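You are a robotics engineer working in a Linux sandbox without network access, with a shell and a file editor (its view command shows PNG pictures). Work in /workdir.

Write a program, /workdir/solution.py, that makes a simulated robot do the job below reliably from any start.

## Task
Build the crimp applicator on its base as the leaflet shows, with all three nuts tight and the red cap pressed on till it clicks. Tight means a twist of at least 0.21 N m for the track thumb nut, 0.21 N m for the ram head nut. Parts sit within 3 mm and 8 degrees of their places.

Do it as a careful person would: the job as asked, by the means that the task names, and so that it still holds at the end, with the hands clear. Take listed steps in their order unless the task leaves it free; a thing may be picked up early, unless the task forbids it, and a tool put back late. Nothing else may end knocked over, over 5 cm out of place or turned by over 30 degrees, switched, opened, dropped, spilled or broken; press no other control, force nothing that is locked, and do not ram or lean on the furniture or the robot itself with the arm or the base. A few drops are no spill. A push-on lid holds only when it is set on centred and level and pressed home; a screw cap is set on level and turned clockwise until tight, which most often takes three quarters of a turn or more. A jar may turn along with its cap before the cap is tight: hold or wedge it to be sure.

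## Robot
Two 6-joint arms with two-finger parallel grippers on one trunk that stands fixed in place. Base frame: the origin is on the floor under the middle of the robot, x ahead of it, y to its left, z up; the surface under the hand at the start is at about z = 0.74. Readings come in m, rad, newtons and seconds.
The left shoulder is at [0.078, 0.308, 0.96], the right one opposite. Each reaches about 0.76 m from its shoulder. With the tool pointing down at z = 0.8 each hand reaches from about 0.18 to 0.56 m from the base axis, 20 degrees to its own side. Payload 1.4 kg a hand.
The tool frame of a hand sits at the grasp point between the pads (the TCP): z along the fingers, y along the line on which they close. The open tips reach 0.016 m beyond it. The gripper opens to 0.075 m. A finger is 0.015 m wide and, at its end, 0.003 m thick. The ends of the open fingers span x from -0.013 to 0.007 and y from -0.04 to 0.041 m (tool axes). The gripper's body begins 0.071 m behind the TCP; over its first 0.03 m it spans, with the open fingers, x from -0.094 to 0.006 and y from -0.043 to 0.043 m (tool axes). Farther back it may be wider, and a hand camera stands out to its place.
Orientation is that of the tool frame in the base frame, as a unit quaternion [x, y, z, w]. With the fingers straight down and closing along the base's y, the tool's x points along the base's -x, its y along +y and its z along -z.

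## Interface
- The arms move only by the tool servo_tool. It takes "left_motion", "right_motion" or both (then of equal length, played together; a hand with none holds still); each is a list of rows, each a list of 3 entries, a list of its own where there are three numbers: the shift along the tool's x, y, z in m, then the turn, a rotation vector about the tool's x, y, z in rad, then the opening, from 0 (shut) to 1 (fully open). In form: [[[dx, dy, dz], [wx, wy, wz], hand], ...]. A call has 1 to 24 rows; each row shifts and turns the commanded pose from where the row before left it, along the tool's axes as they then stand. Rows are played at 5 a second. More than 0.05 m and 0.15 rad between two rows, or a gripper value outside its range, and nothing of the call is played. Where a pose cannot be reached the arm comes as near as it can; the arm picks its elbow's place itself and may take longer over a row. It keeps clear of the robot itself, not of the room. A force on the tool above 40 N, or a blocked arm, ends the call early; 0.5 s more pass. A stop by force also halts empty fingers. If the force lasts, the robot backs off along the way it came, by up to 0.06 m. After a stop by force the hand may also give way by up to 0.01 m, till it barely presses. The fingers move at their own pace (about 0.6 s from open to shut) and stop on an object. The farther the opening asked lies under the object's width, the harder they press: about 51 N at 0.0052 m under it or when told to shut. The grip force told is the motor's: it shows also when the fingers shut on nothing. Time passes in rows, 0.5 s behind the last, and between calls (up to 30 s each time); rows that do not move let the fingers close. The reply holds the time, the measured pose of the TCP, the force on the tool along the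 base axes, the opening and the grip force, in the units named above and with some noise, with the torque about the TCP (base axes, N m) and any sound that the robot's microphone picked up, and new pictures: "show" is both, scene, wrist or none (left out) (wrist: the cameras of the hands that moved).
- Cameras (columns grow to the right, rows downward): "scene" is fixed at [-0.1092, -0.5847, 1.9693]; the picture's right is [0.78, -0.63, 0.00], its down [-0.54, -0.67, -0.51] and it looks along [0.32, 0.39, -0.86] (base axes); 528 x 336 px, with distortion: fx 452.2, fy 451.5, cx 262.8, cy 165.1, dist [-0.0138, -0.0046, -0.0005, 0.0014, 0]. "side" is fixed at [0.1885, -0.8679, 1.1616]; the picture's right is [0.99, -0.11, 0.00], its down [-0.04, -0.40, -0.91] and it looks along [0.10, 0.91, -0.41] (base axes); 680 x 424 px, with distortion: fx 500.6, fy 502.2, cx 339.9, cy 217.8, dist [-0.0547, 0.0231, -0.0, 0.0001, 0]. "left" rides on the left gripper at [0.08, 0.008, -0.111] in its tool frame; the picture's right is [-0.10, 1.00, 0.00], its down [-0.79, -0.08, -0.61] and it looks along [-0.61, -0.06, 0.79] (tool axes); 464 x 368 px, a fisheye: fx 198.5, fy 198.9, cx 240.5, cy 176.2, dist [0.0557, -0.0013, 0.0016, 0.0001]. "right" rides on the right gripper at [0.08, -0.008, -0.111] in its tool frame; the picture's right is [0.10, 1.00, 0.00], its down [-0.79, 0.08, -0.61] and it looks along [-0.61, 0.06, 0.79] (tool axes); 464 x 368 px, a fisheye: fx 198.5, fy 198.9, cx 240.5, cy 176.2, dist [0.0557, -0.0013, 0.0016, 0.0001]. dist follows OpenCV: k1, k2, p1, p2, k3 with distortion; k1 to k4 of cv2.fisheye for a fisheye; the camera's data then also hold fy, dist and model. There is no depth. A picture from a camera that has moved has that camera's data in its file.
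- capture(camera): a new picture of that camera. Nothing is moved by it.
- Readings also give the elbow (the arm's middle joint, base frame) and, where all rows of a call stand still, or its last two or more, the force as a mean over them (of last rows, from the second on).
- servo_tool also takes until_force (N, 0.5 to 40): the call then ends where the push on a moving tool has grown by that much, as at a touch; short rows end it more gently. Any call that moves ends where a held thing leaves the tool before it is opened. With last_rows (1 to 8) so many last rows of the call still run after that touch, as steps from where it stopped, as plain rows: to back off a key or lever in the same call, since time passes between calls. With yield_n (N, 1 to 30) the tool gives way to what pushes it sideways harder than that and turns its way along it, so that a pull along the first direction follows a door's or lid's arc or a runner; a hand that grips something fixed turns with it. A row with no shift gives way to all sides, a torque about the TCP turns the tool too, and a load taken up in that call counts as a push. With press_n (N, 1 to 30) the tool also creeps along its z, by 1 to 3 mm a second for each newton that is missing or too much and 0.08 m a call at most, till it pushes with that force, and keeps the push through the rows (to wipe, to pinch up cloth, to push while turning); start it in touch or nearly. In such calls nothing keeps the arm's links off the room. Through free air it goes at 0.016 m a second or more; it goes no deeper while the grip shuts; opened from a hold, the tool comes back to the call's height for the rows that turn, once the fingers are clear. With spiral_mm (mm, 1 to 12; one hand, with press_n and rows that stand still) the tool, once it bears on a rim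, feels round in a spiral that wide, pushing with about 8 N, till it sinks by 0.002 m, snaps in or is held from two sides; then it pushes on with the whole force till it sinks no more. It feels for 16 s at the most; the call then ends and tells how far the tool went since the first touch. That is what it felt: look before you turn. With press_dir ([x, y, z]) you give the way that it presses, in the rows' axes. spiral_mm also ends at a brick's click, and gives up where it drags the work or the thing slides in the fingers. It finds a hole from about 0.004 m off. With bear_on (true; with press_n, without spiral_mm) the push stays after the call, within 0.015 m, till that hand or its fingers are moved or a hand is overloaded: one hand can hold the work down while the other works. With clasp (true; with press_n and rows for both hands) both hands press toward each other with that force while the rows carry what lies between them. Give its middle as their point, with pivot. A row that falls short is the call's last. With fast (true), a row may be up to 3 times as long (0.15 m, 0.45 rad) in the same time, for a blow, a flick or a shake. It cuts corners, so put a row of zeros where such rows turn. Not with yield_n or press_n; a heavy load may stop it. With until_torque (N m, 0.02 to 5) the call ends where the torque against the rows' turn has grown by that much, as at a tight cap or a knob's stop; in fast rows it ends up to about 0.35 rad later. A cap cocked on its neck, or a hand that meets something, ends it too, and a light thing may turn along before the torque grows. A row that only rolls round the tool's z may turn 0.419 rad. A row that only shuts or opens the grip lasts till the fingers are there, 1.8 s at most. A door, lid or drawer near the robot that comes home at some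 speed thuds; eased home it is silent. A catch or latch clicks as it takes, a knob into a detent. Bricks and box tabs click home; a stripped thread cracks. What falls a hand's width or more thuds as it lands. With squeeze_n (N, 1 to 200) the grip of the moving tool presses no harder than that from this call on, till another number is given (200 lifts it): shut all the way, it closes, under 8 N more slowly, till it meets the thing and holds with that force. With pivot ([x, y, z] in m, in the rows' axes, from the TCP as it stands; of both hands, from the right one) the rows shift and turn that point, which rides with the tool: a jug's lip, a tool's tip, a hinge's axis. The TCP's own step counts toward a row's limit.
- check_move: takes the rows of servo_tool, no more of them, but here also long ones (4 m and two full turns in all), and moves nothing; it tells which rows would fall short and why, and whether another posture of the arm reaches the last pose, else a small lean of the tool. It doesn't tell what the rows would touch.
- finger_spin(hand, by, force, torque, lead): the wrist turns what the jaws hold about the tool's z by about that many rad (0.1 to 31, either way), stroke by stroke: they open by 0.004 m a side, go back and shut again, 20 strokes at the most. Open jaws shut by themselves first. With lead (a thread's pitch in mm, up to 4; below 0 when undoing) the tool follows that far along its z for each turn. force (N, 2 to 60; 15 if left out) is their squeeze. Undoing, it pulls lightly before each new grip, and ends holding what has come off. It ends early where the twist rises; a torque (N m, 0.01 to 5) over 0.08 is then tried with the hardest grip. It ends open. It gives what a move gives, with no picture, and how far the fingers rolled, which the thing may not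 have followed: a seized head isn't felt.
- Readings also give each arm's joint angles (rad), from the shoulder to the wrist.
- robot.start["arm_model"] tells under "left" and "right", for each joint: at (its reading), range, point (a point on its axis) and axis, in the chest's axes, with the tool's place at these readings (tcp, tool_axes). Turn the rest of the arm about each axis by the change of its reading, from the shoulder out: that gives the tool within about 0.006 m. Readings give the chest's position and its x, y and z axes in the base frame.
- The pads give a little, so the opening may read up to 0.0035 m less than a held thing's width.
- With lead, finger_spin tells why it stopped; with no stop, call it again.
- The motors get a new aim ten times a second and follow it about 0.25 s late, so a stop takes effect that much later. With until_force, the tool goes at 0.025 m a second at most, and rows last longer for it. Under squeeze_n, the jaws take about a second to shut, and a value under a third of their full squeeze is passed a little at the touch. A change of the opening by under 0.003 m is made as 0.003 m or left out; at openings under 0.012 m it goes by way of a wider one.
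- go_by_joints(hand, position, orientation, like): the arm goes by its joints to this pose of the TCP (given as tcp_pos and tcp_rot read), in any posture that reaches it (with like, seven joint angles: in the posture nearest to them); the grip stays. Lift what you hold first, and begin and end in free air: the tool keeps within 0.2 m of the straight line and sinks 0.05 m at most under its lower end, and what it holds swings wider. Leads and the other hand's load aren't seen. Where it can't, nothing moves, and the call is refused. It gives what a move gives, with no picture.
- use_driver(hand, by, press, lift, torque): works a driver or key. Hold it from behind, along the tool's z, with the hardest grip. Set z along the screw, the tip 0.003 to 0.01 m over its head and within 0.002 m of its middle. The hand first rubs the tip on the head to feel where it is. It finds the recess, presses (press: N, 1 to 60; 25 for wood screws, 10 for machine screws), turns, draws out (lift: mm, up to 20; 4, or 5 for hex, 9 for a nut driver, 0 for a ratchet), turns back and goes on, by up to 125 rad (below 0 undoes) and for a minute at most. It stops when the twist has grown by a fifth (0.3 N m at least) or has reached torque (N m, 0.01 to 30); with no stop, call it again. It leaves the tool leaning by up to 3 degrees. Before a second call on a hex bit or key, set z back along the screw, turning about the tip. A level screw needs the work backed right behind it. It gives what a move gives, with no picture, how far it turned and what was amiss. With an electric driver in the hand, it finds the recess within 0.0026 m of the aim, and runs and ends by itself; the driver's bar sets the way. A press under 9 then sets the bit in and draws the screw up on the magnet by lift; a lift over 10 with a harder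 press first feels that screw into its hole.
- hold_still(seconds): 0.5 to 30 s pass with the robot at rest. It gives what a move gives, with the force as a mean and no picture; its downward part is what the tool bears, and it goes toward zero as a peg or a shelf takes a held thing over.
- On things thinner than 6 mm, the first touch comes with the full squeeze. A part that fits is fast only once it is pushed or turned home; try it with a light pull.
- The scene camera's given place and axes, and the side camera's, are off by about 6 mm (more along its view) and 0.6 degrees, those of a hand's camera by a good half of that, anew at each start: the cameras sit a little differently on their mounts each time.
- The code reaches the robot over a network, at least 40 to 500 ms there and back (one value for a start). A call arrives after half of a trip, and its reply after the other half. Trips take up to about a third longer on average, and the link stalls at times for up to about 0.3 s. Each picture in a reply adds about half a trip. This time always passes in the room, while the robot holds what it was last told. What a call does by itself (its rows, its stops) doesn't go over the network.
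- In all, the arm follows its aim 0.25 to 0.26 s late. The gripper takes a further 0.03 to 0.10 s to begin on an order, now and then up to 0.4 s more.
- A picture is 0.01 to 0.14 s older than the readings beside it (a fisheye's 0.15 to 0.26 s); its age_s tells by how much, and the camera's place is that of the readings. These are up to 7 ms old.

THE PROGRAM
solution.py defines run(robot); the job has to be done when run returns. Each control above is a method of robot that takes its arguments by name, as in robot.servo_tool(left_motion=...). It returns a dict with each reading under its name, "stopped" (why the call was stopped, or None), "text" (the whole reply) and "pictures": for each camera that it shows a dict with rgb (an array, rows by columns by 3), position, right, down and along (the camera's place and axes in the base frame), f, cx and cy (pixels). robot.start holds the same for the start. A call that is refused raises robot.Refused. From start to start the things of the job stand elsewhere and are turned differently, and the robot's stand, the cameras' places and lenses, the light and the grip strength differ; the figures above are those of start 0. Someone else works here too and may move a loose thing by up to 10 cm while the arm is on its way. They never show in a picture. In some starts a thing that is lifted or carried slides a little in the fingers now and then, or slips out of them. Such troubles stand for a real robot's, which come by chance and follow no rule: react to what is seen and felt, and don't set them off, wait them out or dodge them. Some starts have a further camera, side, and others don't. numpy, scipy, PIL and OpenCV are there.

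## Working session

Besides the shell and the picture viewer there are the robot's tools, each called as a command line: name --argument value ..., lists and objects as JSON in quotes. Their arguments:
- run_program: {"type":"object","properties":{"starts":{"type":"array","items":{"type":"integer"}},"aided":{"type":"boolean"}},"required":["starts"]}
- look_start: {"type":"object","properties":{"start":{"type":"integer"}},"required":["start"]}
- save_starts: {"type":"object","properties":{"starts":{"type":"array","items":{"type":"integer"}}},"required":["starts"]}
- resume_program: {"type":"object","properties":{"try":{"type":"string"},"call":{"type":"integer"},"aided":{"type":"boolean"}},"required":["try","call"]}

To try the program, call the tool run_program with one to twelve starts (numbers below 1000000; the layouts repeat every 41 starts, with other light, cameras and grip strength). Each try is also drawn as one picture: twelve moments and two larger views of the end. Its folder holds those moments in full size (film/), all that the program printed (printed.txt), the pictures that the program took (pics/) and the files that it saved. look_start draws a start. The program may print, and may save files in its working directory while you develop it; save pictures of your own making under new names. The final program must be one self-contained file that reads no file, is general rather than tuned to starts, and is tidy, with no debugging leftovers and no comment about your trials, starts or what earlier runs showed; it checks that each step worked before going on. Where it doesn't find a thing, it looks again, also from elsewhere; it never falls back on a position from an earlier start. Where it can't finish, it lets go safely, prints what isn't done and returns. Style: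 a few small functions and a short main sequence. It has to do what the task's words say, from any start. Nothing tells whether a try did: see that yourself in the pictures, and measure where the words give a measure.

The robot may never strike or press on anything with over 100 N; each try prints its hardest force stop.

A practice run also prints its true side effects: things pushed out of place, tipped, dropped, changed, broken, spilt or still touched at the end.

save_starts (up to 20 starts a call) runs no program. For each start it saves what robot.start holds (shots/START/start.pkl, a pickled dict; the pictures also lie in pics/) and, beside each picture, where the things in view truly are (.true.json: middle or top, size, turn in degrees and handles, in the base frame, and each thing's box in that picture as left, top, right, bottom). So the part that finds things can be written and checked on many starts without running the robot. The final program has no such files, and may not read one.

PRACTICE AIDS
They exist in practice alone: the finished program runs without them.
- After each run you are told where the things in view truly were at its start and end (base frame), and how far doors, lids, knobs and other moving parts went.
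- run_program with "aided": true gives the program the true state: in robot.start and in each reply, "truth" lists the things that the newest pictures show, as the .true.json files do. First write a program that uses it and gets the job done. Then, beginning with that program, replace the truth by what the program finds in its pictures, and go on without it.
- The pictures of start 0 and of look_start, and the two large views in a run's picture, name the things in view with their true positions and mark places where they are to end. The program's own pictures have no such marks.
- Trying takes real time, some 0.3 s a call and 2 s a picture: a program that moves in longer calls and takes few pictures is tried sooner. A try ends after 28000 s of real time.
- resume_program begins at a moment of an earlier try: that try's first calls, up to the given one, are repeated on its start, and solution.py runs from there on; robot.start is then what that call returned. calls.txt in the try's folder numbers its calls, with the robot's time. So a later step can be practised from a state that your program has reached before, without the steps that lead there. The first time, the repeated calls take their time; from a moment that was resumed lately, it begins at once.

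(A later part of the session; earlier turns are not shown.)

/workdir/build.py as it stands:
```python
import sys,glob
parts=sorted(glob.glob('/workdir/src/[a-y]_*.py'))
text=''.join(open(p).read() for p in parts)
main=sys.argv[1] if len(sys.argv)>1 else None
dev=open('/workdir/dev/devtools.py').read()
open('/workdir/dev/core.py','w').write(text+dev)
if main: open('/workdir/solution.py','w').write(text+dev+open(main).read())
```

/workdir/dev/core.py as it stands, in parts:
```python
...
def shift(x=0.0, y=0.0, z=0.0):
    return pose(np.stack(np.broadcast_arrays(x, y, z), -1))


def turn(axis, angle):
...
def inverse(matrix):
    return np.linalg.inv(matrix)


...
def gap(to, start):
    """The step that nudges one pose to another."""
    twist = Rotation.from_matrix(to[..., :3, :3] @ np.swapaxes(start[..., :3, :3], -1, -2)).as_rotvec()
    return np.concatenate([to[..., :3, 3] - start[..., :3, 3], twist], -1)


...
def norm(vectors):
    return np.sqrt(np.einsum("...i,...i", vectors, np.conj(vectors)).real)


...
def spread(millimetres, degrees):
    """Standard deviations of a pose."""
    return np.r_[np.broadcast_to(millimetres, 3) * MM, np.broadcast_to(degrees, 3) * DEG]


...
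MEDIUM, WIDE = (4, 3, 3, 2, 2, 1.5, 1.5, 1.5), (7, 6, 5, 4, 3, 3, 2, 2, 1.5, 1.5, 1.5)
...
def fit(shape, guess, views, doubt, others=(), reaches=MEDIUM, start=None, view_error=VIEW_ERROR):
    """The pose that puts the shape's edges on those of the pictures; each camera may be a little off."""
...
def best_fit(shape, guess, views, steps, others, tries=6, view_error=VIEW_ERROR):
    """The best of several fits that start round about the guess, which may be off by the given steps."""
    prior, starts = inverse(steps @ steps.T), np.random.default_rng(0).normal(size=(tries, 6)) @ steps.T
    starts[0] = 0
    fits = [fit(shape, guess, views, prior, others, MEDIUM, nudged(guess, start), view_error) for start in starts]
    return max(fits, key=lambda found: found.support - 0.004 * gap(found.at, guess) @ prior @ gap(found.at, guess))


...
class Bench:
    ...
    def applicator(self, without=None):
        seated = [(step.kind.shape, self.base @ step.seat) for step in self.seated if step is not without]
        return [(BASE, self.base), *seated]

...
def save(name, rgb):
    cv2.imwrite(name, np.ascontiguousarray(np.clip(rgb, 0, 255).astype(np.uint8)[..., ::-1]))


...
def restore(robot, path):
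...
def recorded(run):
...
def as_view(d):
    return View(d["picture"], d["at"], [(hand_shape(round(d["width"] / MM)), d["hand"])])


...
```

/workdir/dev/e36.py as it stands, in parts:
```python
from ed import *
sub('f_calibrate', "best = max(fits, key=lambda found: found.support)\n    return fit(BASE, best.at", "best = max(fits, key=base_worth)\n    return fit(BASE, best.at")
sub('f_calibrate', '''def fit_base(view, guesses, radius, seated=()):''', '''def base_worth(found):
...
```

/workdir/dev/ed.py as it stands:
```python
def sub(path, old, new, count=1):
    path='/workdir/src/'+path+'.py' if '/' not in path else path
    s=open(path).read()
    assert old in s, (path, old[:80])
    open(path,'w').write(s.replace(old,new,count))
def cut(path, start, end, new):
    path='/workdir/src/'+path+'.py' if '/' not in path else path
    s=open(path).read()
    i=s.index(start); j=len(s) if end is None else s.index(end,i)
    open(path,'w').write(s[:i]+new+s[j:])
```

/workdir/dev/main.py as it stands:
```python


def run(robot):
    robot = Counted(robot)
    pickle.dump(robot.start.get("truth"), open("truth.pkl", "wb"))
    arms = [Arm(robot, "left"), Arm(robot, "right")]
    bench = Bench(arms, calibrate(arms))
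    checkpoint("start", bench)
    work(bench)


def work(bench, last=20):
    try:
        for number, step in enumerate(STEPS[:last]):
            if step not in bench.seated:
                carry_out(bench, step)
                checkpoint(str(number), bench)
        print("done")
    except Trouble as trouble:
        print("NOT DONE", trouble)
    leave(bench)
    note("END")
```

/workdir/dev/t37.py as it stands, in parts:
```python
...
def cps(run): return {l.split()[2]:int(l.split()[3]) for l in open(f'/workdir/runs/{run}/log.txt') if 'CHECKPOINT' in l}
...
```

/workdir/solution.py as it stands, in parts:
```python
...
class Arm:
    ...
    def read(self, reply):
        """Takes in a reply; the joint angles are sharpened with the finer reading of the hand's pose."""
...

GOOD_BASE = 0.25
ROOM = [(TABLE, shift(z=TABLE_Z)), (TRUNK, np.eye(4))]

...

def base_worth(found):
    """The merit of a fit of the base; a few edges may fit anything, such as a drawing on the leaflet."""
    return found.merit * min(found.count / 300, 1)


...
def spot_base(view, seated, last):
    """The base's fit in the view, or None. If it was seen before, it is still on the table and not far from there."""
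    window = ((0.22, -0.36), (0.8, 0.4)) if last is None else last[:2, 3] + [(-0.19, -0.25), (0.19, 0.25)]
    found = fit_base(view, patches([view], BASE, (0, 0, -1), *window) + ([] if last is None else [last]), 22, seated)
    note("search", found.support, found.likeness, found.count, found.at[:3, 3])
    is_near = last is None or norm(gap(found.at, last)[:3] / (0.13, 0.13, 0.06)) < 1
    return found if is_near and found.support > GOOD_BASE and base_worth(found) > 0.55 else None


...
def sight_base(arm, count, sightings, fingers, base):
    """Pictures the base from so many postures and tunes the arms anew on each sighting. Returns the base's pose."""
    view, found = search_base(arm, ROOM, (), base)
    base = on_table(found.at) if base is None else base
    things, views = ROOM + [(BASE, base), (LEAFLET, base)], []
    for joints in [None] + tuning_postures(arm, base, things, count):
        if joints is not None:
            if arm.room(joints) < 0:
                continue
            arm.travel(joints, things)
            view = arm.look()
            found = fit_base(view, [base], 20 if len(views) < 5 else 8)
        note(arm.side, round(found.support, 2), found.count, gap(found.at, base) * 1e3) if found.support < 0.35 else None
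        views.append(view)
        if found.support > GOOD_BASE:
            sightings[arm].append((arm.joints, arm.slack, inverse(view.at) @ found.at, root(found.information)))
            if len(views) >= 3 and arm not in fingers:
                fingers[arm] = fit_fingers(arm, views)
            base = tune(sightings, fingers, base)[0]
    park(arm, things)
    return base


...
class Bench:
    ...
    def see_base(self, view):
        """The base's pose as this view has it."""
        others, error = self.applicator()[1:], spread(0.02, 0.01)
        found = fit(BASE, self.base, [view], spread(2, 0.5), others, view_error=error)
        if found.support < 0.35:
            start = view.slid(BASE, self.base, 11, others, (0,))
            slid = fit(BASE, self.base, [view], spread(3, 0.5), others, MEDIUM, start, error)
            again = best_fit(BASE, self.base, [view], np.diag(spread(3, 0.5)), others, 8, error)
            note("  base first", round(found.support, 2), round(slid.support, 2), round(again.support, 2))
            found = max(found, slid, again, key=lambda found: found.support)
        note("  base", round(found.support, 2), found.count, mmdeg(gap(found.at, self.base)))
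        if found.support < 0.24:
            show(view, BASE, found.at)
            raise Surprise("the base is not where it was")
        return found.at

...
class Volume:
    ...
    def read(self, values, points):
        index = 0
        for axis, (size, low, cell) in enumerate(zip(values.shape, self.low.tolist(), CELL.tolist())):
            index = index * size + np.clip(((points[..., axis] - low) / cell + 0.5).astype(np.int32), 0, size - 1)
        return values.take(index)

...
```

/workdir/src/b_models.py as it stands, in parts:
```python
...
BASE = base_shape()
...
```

```bash
cd /workdir/dev && cat > t100.py <<'E'
from t37 import *
core.note=lambda *a: None
rng=np.random.default_rng(0)
def see(bench,view,base):
    others=[(s,base@inverse(bench.base)@at) for s,at in bench.applicator()[1:]]; error=spread(0.02,0.01)
    found = fit(BASE, base, [view], spread(2, 0.5), others, view_error=error)
    if found.support < 0.35:
        start = view.slid(BASE, base, 11, others, (0,))
        slid = fit(BASE, base, [view], spread(3, 0.5), others, MEDIUM, start, error)
        again = best_fit(BASE, base, [view], np.diag(spread(3, 0.5)), others, 8, error)
        found = max(found, slid, again, key=lambda found: found.support)
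    return found
for run in sys.argv[1:]:
    c=cps(run); R=recorded(run); good=[]; bad=[]
    for k in (0,2,3,6,9,12,14,17):
        bench=restore(Rb,f'/workdir/runs/{run}/cp_{k}.pkl')
        V=[d for d in R if c[str(k)]<d['call']<=c[str(k+1)] and norm(d['hand'][:2,3]-bench.base[:2,3])<0.12 and d['load']][-1:]
        for d in V:
            v=as_view(d); f=see(bench,v,bench.base); good.append((f.support,f.likeness,f.count))
            for r in (0.02,0.05):
                a=rng.uniform(0,6.3); g=shift(r*np.cos(a),r*np.sin(a))@bench.base@turn('z',rng.normal()*0.05); w=see(bench,v,g)
                bad.append((w.support,w.likeness,w.count,norm(gap(w.at,f.at)[:3])*1000))
    good,bad=np.array(good),np.array(bad); bad=bad[bad[:,3]>4]
    print(run,'good',good[:,0].round(2),good[:,1].round(2),good[:,2]); print('   bad',bad[:,0].round(2),bad[:,1].round(2),bad[:,2])
E
OMP_NUM_THREADS=1 python t100.py 070_start271 061_start214 065_start223 070_start260 070_start266
```

```text
070_start271 good [0.44 0.24 0.28 0.47 0.29 0.5  0.53 0.39] [0.66 0.41 0.47 0.62 0.46 0.61 0.67 0.56] [681. 565. 609. 332. 445. 403. 433. 371.]
   bad [0.14 0.1  0.15 0.09 0.12 0.1  0.12 0.12 0.18 0.1  0.16 0.12 0.17 0.14 0.16] [ 0.18 -0.02  0.21  0.09  0.14  0.01  0.05  0.1   0.17  0.08  0.11  0.07  0.21  0.21  0.23] [675. 683. 584. 657. 591. 627. 305. 201. 453. 437. 575. 312. 426. 344. 284.]
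061_start214 good [0.33 0.3  0.32 0.32 0.35 0.38 0.38 0.32] [0.62 0.53 0.51 0.53 0.64 0.65 0.64 0.55] [685. 451. 694. 364. 502. 457. 446. 456.]
   bad [0.13 0.08 0.12 0.06 0.16 0.09 0.07 0.05 0.1  0.09 0.15 0.11 0.17 0.13 0.1  0.1 ] [0.17 0.02 0.14 0.09 0.21 0.03 0.09 0.05 0.14 0.14 0.27 0.04 0.22 0.04 0.18 0.09] [700. 611. 441. 481. 698. 709. 429. 524. 546. 338. 506. 397. 523. 459. 443. 480.]
065_start223 good [0.43 0.36 0.31 0.31 0.32 0.45 0.49 0.36] [0.65 0.53 0.51 0.42 0.56 0.59 0.71 0.59] [578. 594. 547. 468. 394. 432. 434. 433.]
   bad [0.13 0.14 0.07 0.08 0.13 0.09 0.11 0.07 0.1  0.11 0.14 0.11 0.2  0.14 0.11 0.09] [ 0.14  0.07  0.04 -0.03  0.2   0.11  0.18  0.02  0.08  0.16  0.23  0.06  0.19  0.17  0.06  0.07] [625. 685. 532. 424. 466. 307. 481. 529. 402. 330. 433. 514. 552. 449. 512. 518.]
070_start260 good [0.43 0.36 0.46 0.22 0.49 0.48 0.49 0.38] [0.65 0.49 0.66 0.27 0.7  0.64 0.65 0.6 ] [664. 473. 436. 439. 432. 412. 432. 388.]
   bad [0.15 0.1  0.11 0.15 0.12 0.12 0.1  0.14 0.21 0.11 0.22 0.1  0.18 0.15 0.18 0.08] [ 0.21  0.12  0.09  0.17  0.14  0.1   0.11  0.14  0.2   0.14  0.3   0.07  0.22  0.12  0.17 -0.02] [655. 720. 593. 257. 505. 314. 509. 241. 419. 413. 572. 574. 539. 440. 347. 409.]
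070_start266 good [0.51 0.28 0.37 0.24 0.45 0.44 0.51 0.43] [0.7  0.42 0.55 0.31 0.56 0.52 0.65 0.53] [684. 502. 444. 488. 343. 211. 354. 382.]
   bad [0.17 0.1  0.14 0.13 0.12 0.1  0.08 0.08 0.15 0.1  0.1  0.11 0.23 0.18 0.18 0.13] [0.16 0.01 0.19 0.18 0.18 0.04 0.13 0.02 0.08 0.07 0.11 0.09 0.23 0.14 0.15 0.16] [701. 633. 465. 553. 496. 569. 395. 420. 282. 471. 239. 221. 547. 442. 444. 457.]
```

```bash
cd /workdir/dev && cat > e42.py <<'E'
from ed import *
sub('f_calibrate', '''GOOD_BASE = 0.25
''', '')
sub('f_calibrate', '''def base_worth(found):''', '''def is_base(found):
    """Whether a fit of the base is borne out; in a dim or soft picture its edges are faint, but still run as they should."""
    return found.support > 0.24 or (found.likeness > 0.35 and found.count > 150)


def base_worth(found):''')
sub('f_calibrate', 'is_near and found.support > GOOD_BASE and', 'is_near and is_base(found) and')
sub('f_calibrate', 'if found.support > GOOD_BASE:', 'if is_base(found):')
sub('g_bench', 'if found.support < 0.24:', 'if not is_base(found):')
E
python e42.py; cd ..; grep -n GOOD_BASE src/*.py; python dev/ends.py 070; python build.py dev/main.py; cp solution.py debug_071.py; python final.py; wc solution.py; cat final.py
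```

```text
lines 2828 longest 128
undefined set()
never used set()
attributes never read set()
  2828  18209 146148 solution.py
"""Writes the tidy solution.py: the sources without their debugging calls."""
import ast, glob, sys, builtins
DEBUG = {"note", "show", "record", "note_parts", "held_truth"}
text = "".join(open(p).read() for p in sorted(glob.glob("/workdir/src/[a-z]_*.py")))

def is_debug(node):
    if isinstance(node, ast.Expr):
        call = node.value.body if isinstance(node.value, ast.IfExp) else node.value
        return isinstance(call, ast.Call) and isinstance(call.func, ast.Name) and call.func.id in DEBUG
    return isinstance(node, (ast.If, ast.For)) and not node.orelse and all(map(is_debug, node.body))

drop = {n for node in ast.walk(ast.parse(text)) if is_debug(node) for n in range(node.lineno, node.end_lineno + 1)}
text = "".join(line for n, line in enumerate(text.splitlines(True), 1) if n not in drop)
tree = ast.parse(text)
open(sys.argv[1] if len(sys.argv) > 1 else "/workdir/solution.py", "w").write(text)
loads = [n.id for n in ast.walk(tree) if isinstance(n, ast.Name) and isinstance(n.ctx, ast.Load)]
attrs = {n.attr for n in ast.walk(tree) if isinstance(n, ast.Attribute) and isinstance(n.ctx, ast.Load)}
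stores = {n.id for n in ast.walk(tree) if isinstance(n, ast.Name) and isinstance(n.ctx, ast.Store)}
defs = {n.name for n in ast.walk(tree) if isinstance(n, (ast.FunctionDef, ast.ClassDef))}
imports = {(a.asname or a.name) for n in ast.walk(tree) if isinstance(n, (ast.Import, ast.ImportFrom)) for a in n.names}
args = {n.arg for n in ast.walk(tree) if isinstance(n, ast.arg)} | {n.name for n in ast.walk(tree) if isinstance(n, ast.ExceptHandler)}
print("lines", text.count("\n"), "longest", max(map(len, text.splitlines())))
print("undefined", set(loads) - stores - defs - imports - args - set(dir(builtins)))
print("never used", (stores | defs | imports) - set(loads) - attrs - {"_", "run", "__init__"})
print("attributes never read", {n.attr for n in ast.walk(tree) if isinstance(n, ast.Attribute) and isinstance(n.ctx, ast.Store)} - attrs)
for f in ast.walk(tree):
    if isinstance(f, ast.FunctionDef):
        names = [n for n in ast.walk(f) if isinstance(n, ast.Name)]
        unused = ({n.id for n in names if isinstance(n.ctx, ast.Store)} | {a.arg for a in f.args.args}) - {n.id for n in names if isinstance(n.ctx, ast.Load)} - {"_", "self"}
        if unused: print("  unused in", f.name, unused)
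```

```bash
cd /workdir && python - <<'E'
from PIL import Image
import glob
fs=sorted(glob.glob('runs/070_start*/film.png'))
im=Image.open(fs[0]); im.save('v/a.png')
E
```

```text
(no output)
```

View /workdir/v/a.png

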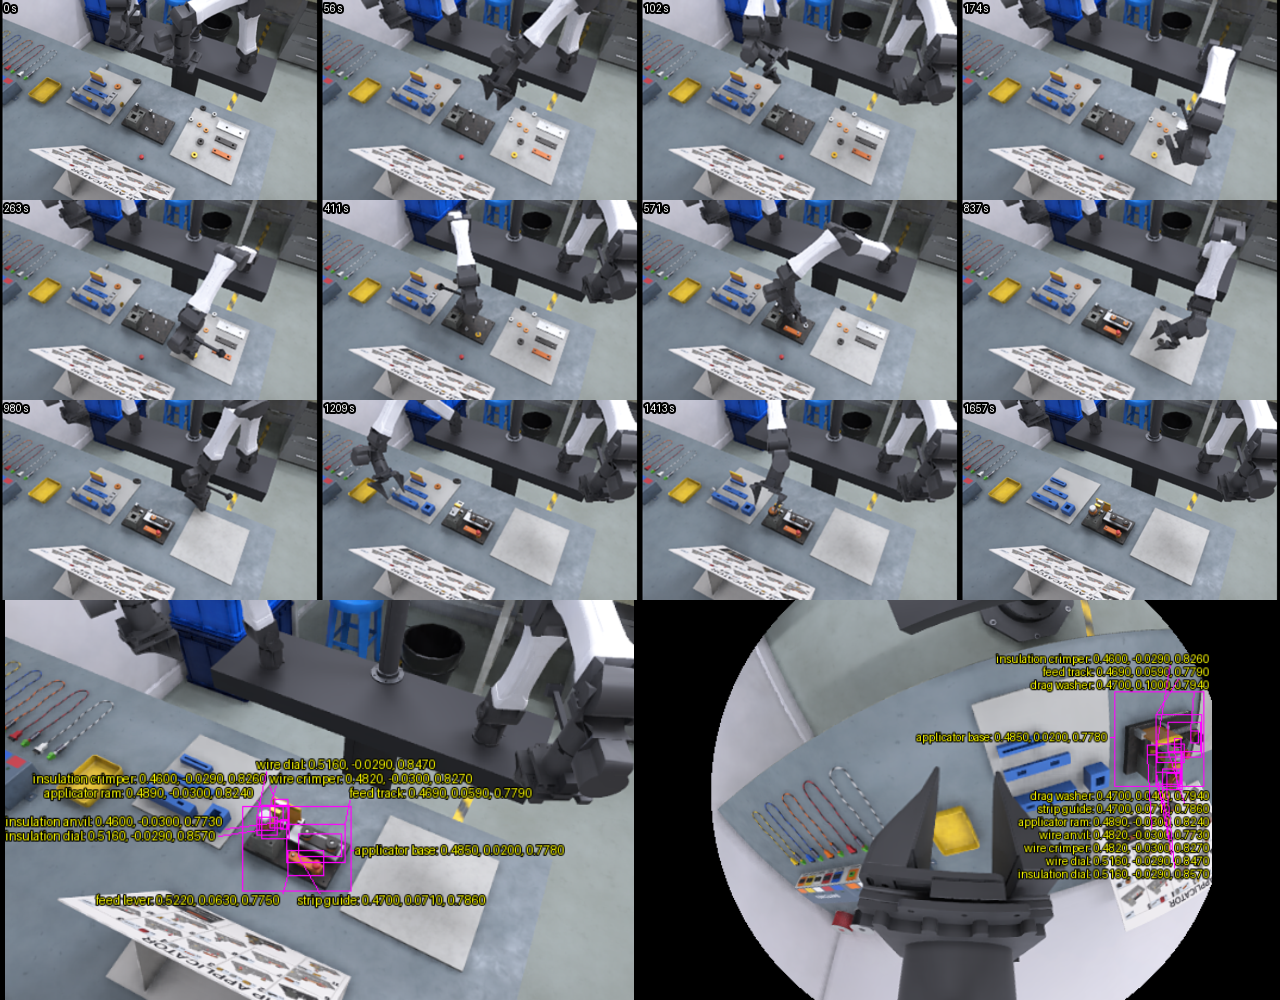

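```bash
cd /workdir && ls -la solution.py && wc -l solution.py && python -c "import ast;ast.parse(open('solution.py').read())" && sed -n 1,80p solution.py
```

```text
-rw-r--r-- 1 agent agent 146148 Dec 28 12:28 solution.py
2828 solution.py
"""Builds the crimp applicator with two soft arms that see through their hand cameras."""
import contextlib
import copy
import itertools
from dataclasses import dataclass
from functools import cached_property, lru_cache

import cv2
import numpy as np
from scipy.ndimage import gaussian_filter
from scipy.optimize import least_squares, milp
from scipy.sparse.csgraph import dijkstra
from scipy.spatial import ConvexHull, cKDTree
from scipy.spatial.transform import Rotation

MM = 1e-3
DEG = np.pi / 180
UP = np.array([0.0, 0.0, 1.0])
TABLE_Z = 0.74


class Trouble(Exception):
    """A step did not work out; it may be tried again."""


class Surprise(Trouble):
    """Things are not where they were seen last."""


MISHAPS = (Trouble, ValueError, IndexError)  # the last two come from a choice among no poses at all


# ---------------------------------------------------------------- poses (4 x 4 matrices, or arrays of them)

def pose(position=(0, 0, 0), rotation=np.eye(3)):
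    position, rotation = np.asarray(position, float), np.asarray(rotation, float)
    matrix = np.tile(np.eye(4), np.broadcast_shapes(position.shape[:-1], rotation.shape[:-2]) + (1, 1))
    matrix[..., :3, :3], matrix[..., :3, 3] = rotation, position
    return matrix


def shift(x=0.0, y=0.0, z=0.0):
    return pose(np.stack(np.broadcast_arrays(x, y, z), -1))


def turn(axis, angle):
    angle = np.asarray(angle, float)
    i, j = {"x": (1, 2), "y": (2, 0), "z": (0, 1)}[axis]
    matrix = np.tile(np.eye(4), angle.shape + (1, 1))
    matrix[..., i, i] = matrix[..., j, j] = np.cos(angle)
    matrix[..., j, i], matrix[..., i, j] = np.sin(angle), -np.sin(angle)
    return matrix


def products(*sets):
    """All products of one pose from each set."""
    result = np.eye(4)[None]
    for poses in sets:
        result = (result[:, None] @ np.reshape(poses, (1, -1, 4, 4))).reshape(-1, 4, 4)
    return result


def inverse(matrix):
    return np.linalg.inv(matrix)


def carry(matrix, points):
    origin = matrix[..., None, :3, 3] if matrix.ndim > 2 else matrix[:3, 3]
    return points @ np.swapaxes(matrix[..., :3, :3], -1, -2) + origin


def nudged(matrix, step):
    """The pose after a shift and a turn about its own origin, both along the outer axes."""
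    step = np.asarray(step, float)
    return pose(matrix[..., :3, 3] + step[..., :3], Rotation.from_rotvec(step[..., 3:]).as_matrix() @ matrix[..., :3, :3])


def gap(to, start):
    """The step that nudges one pose to another."""
    twist = Rotation.from_matrix(to[..., :3, :3] @ np.swapaxes(start[..., :3, :3], -1, -2)).as_rotvec()
```

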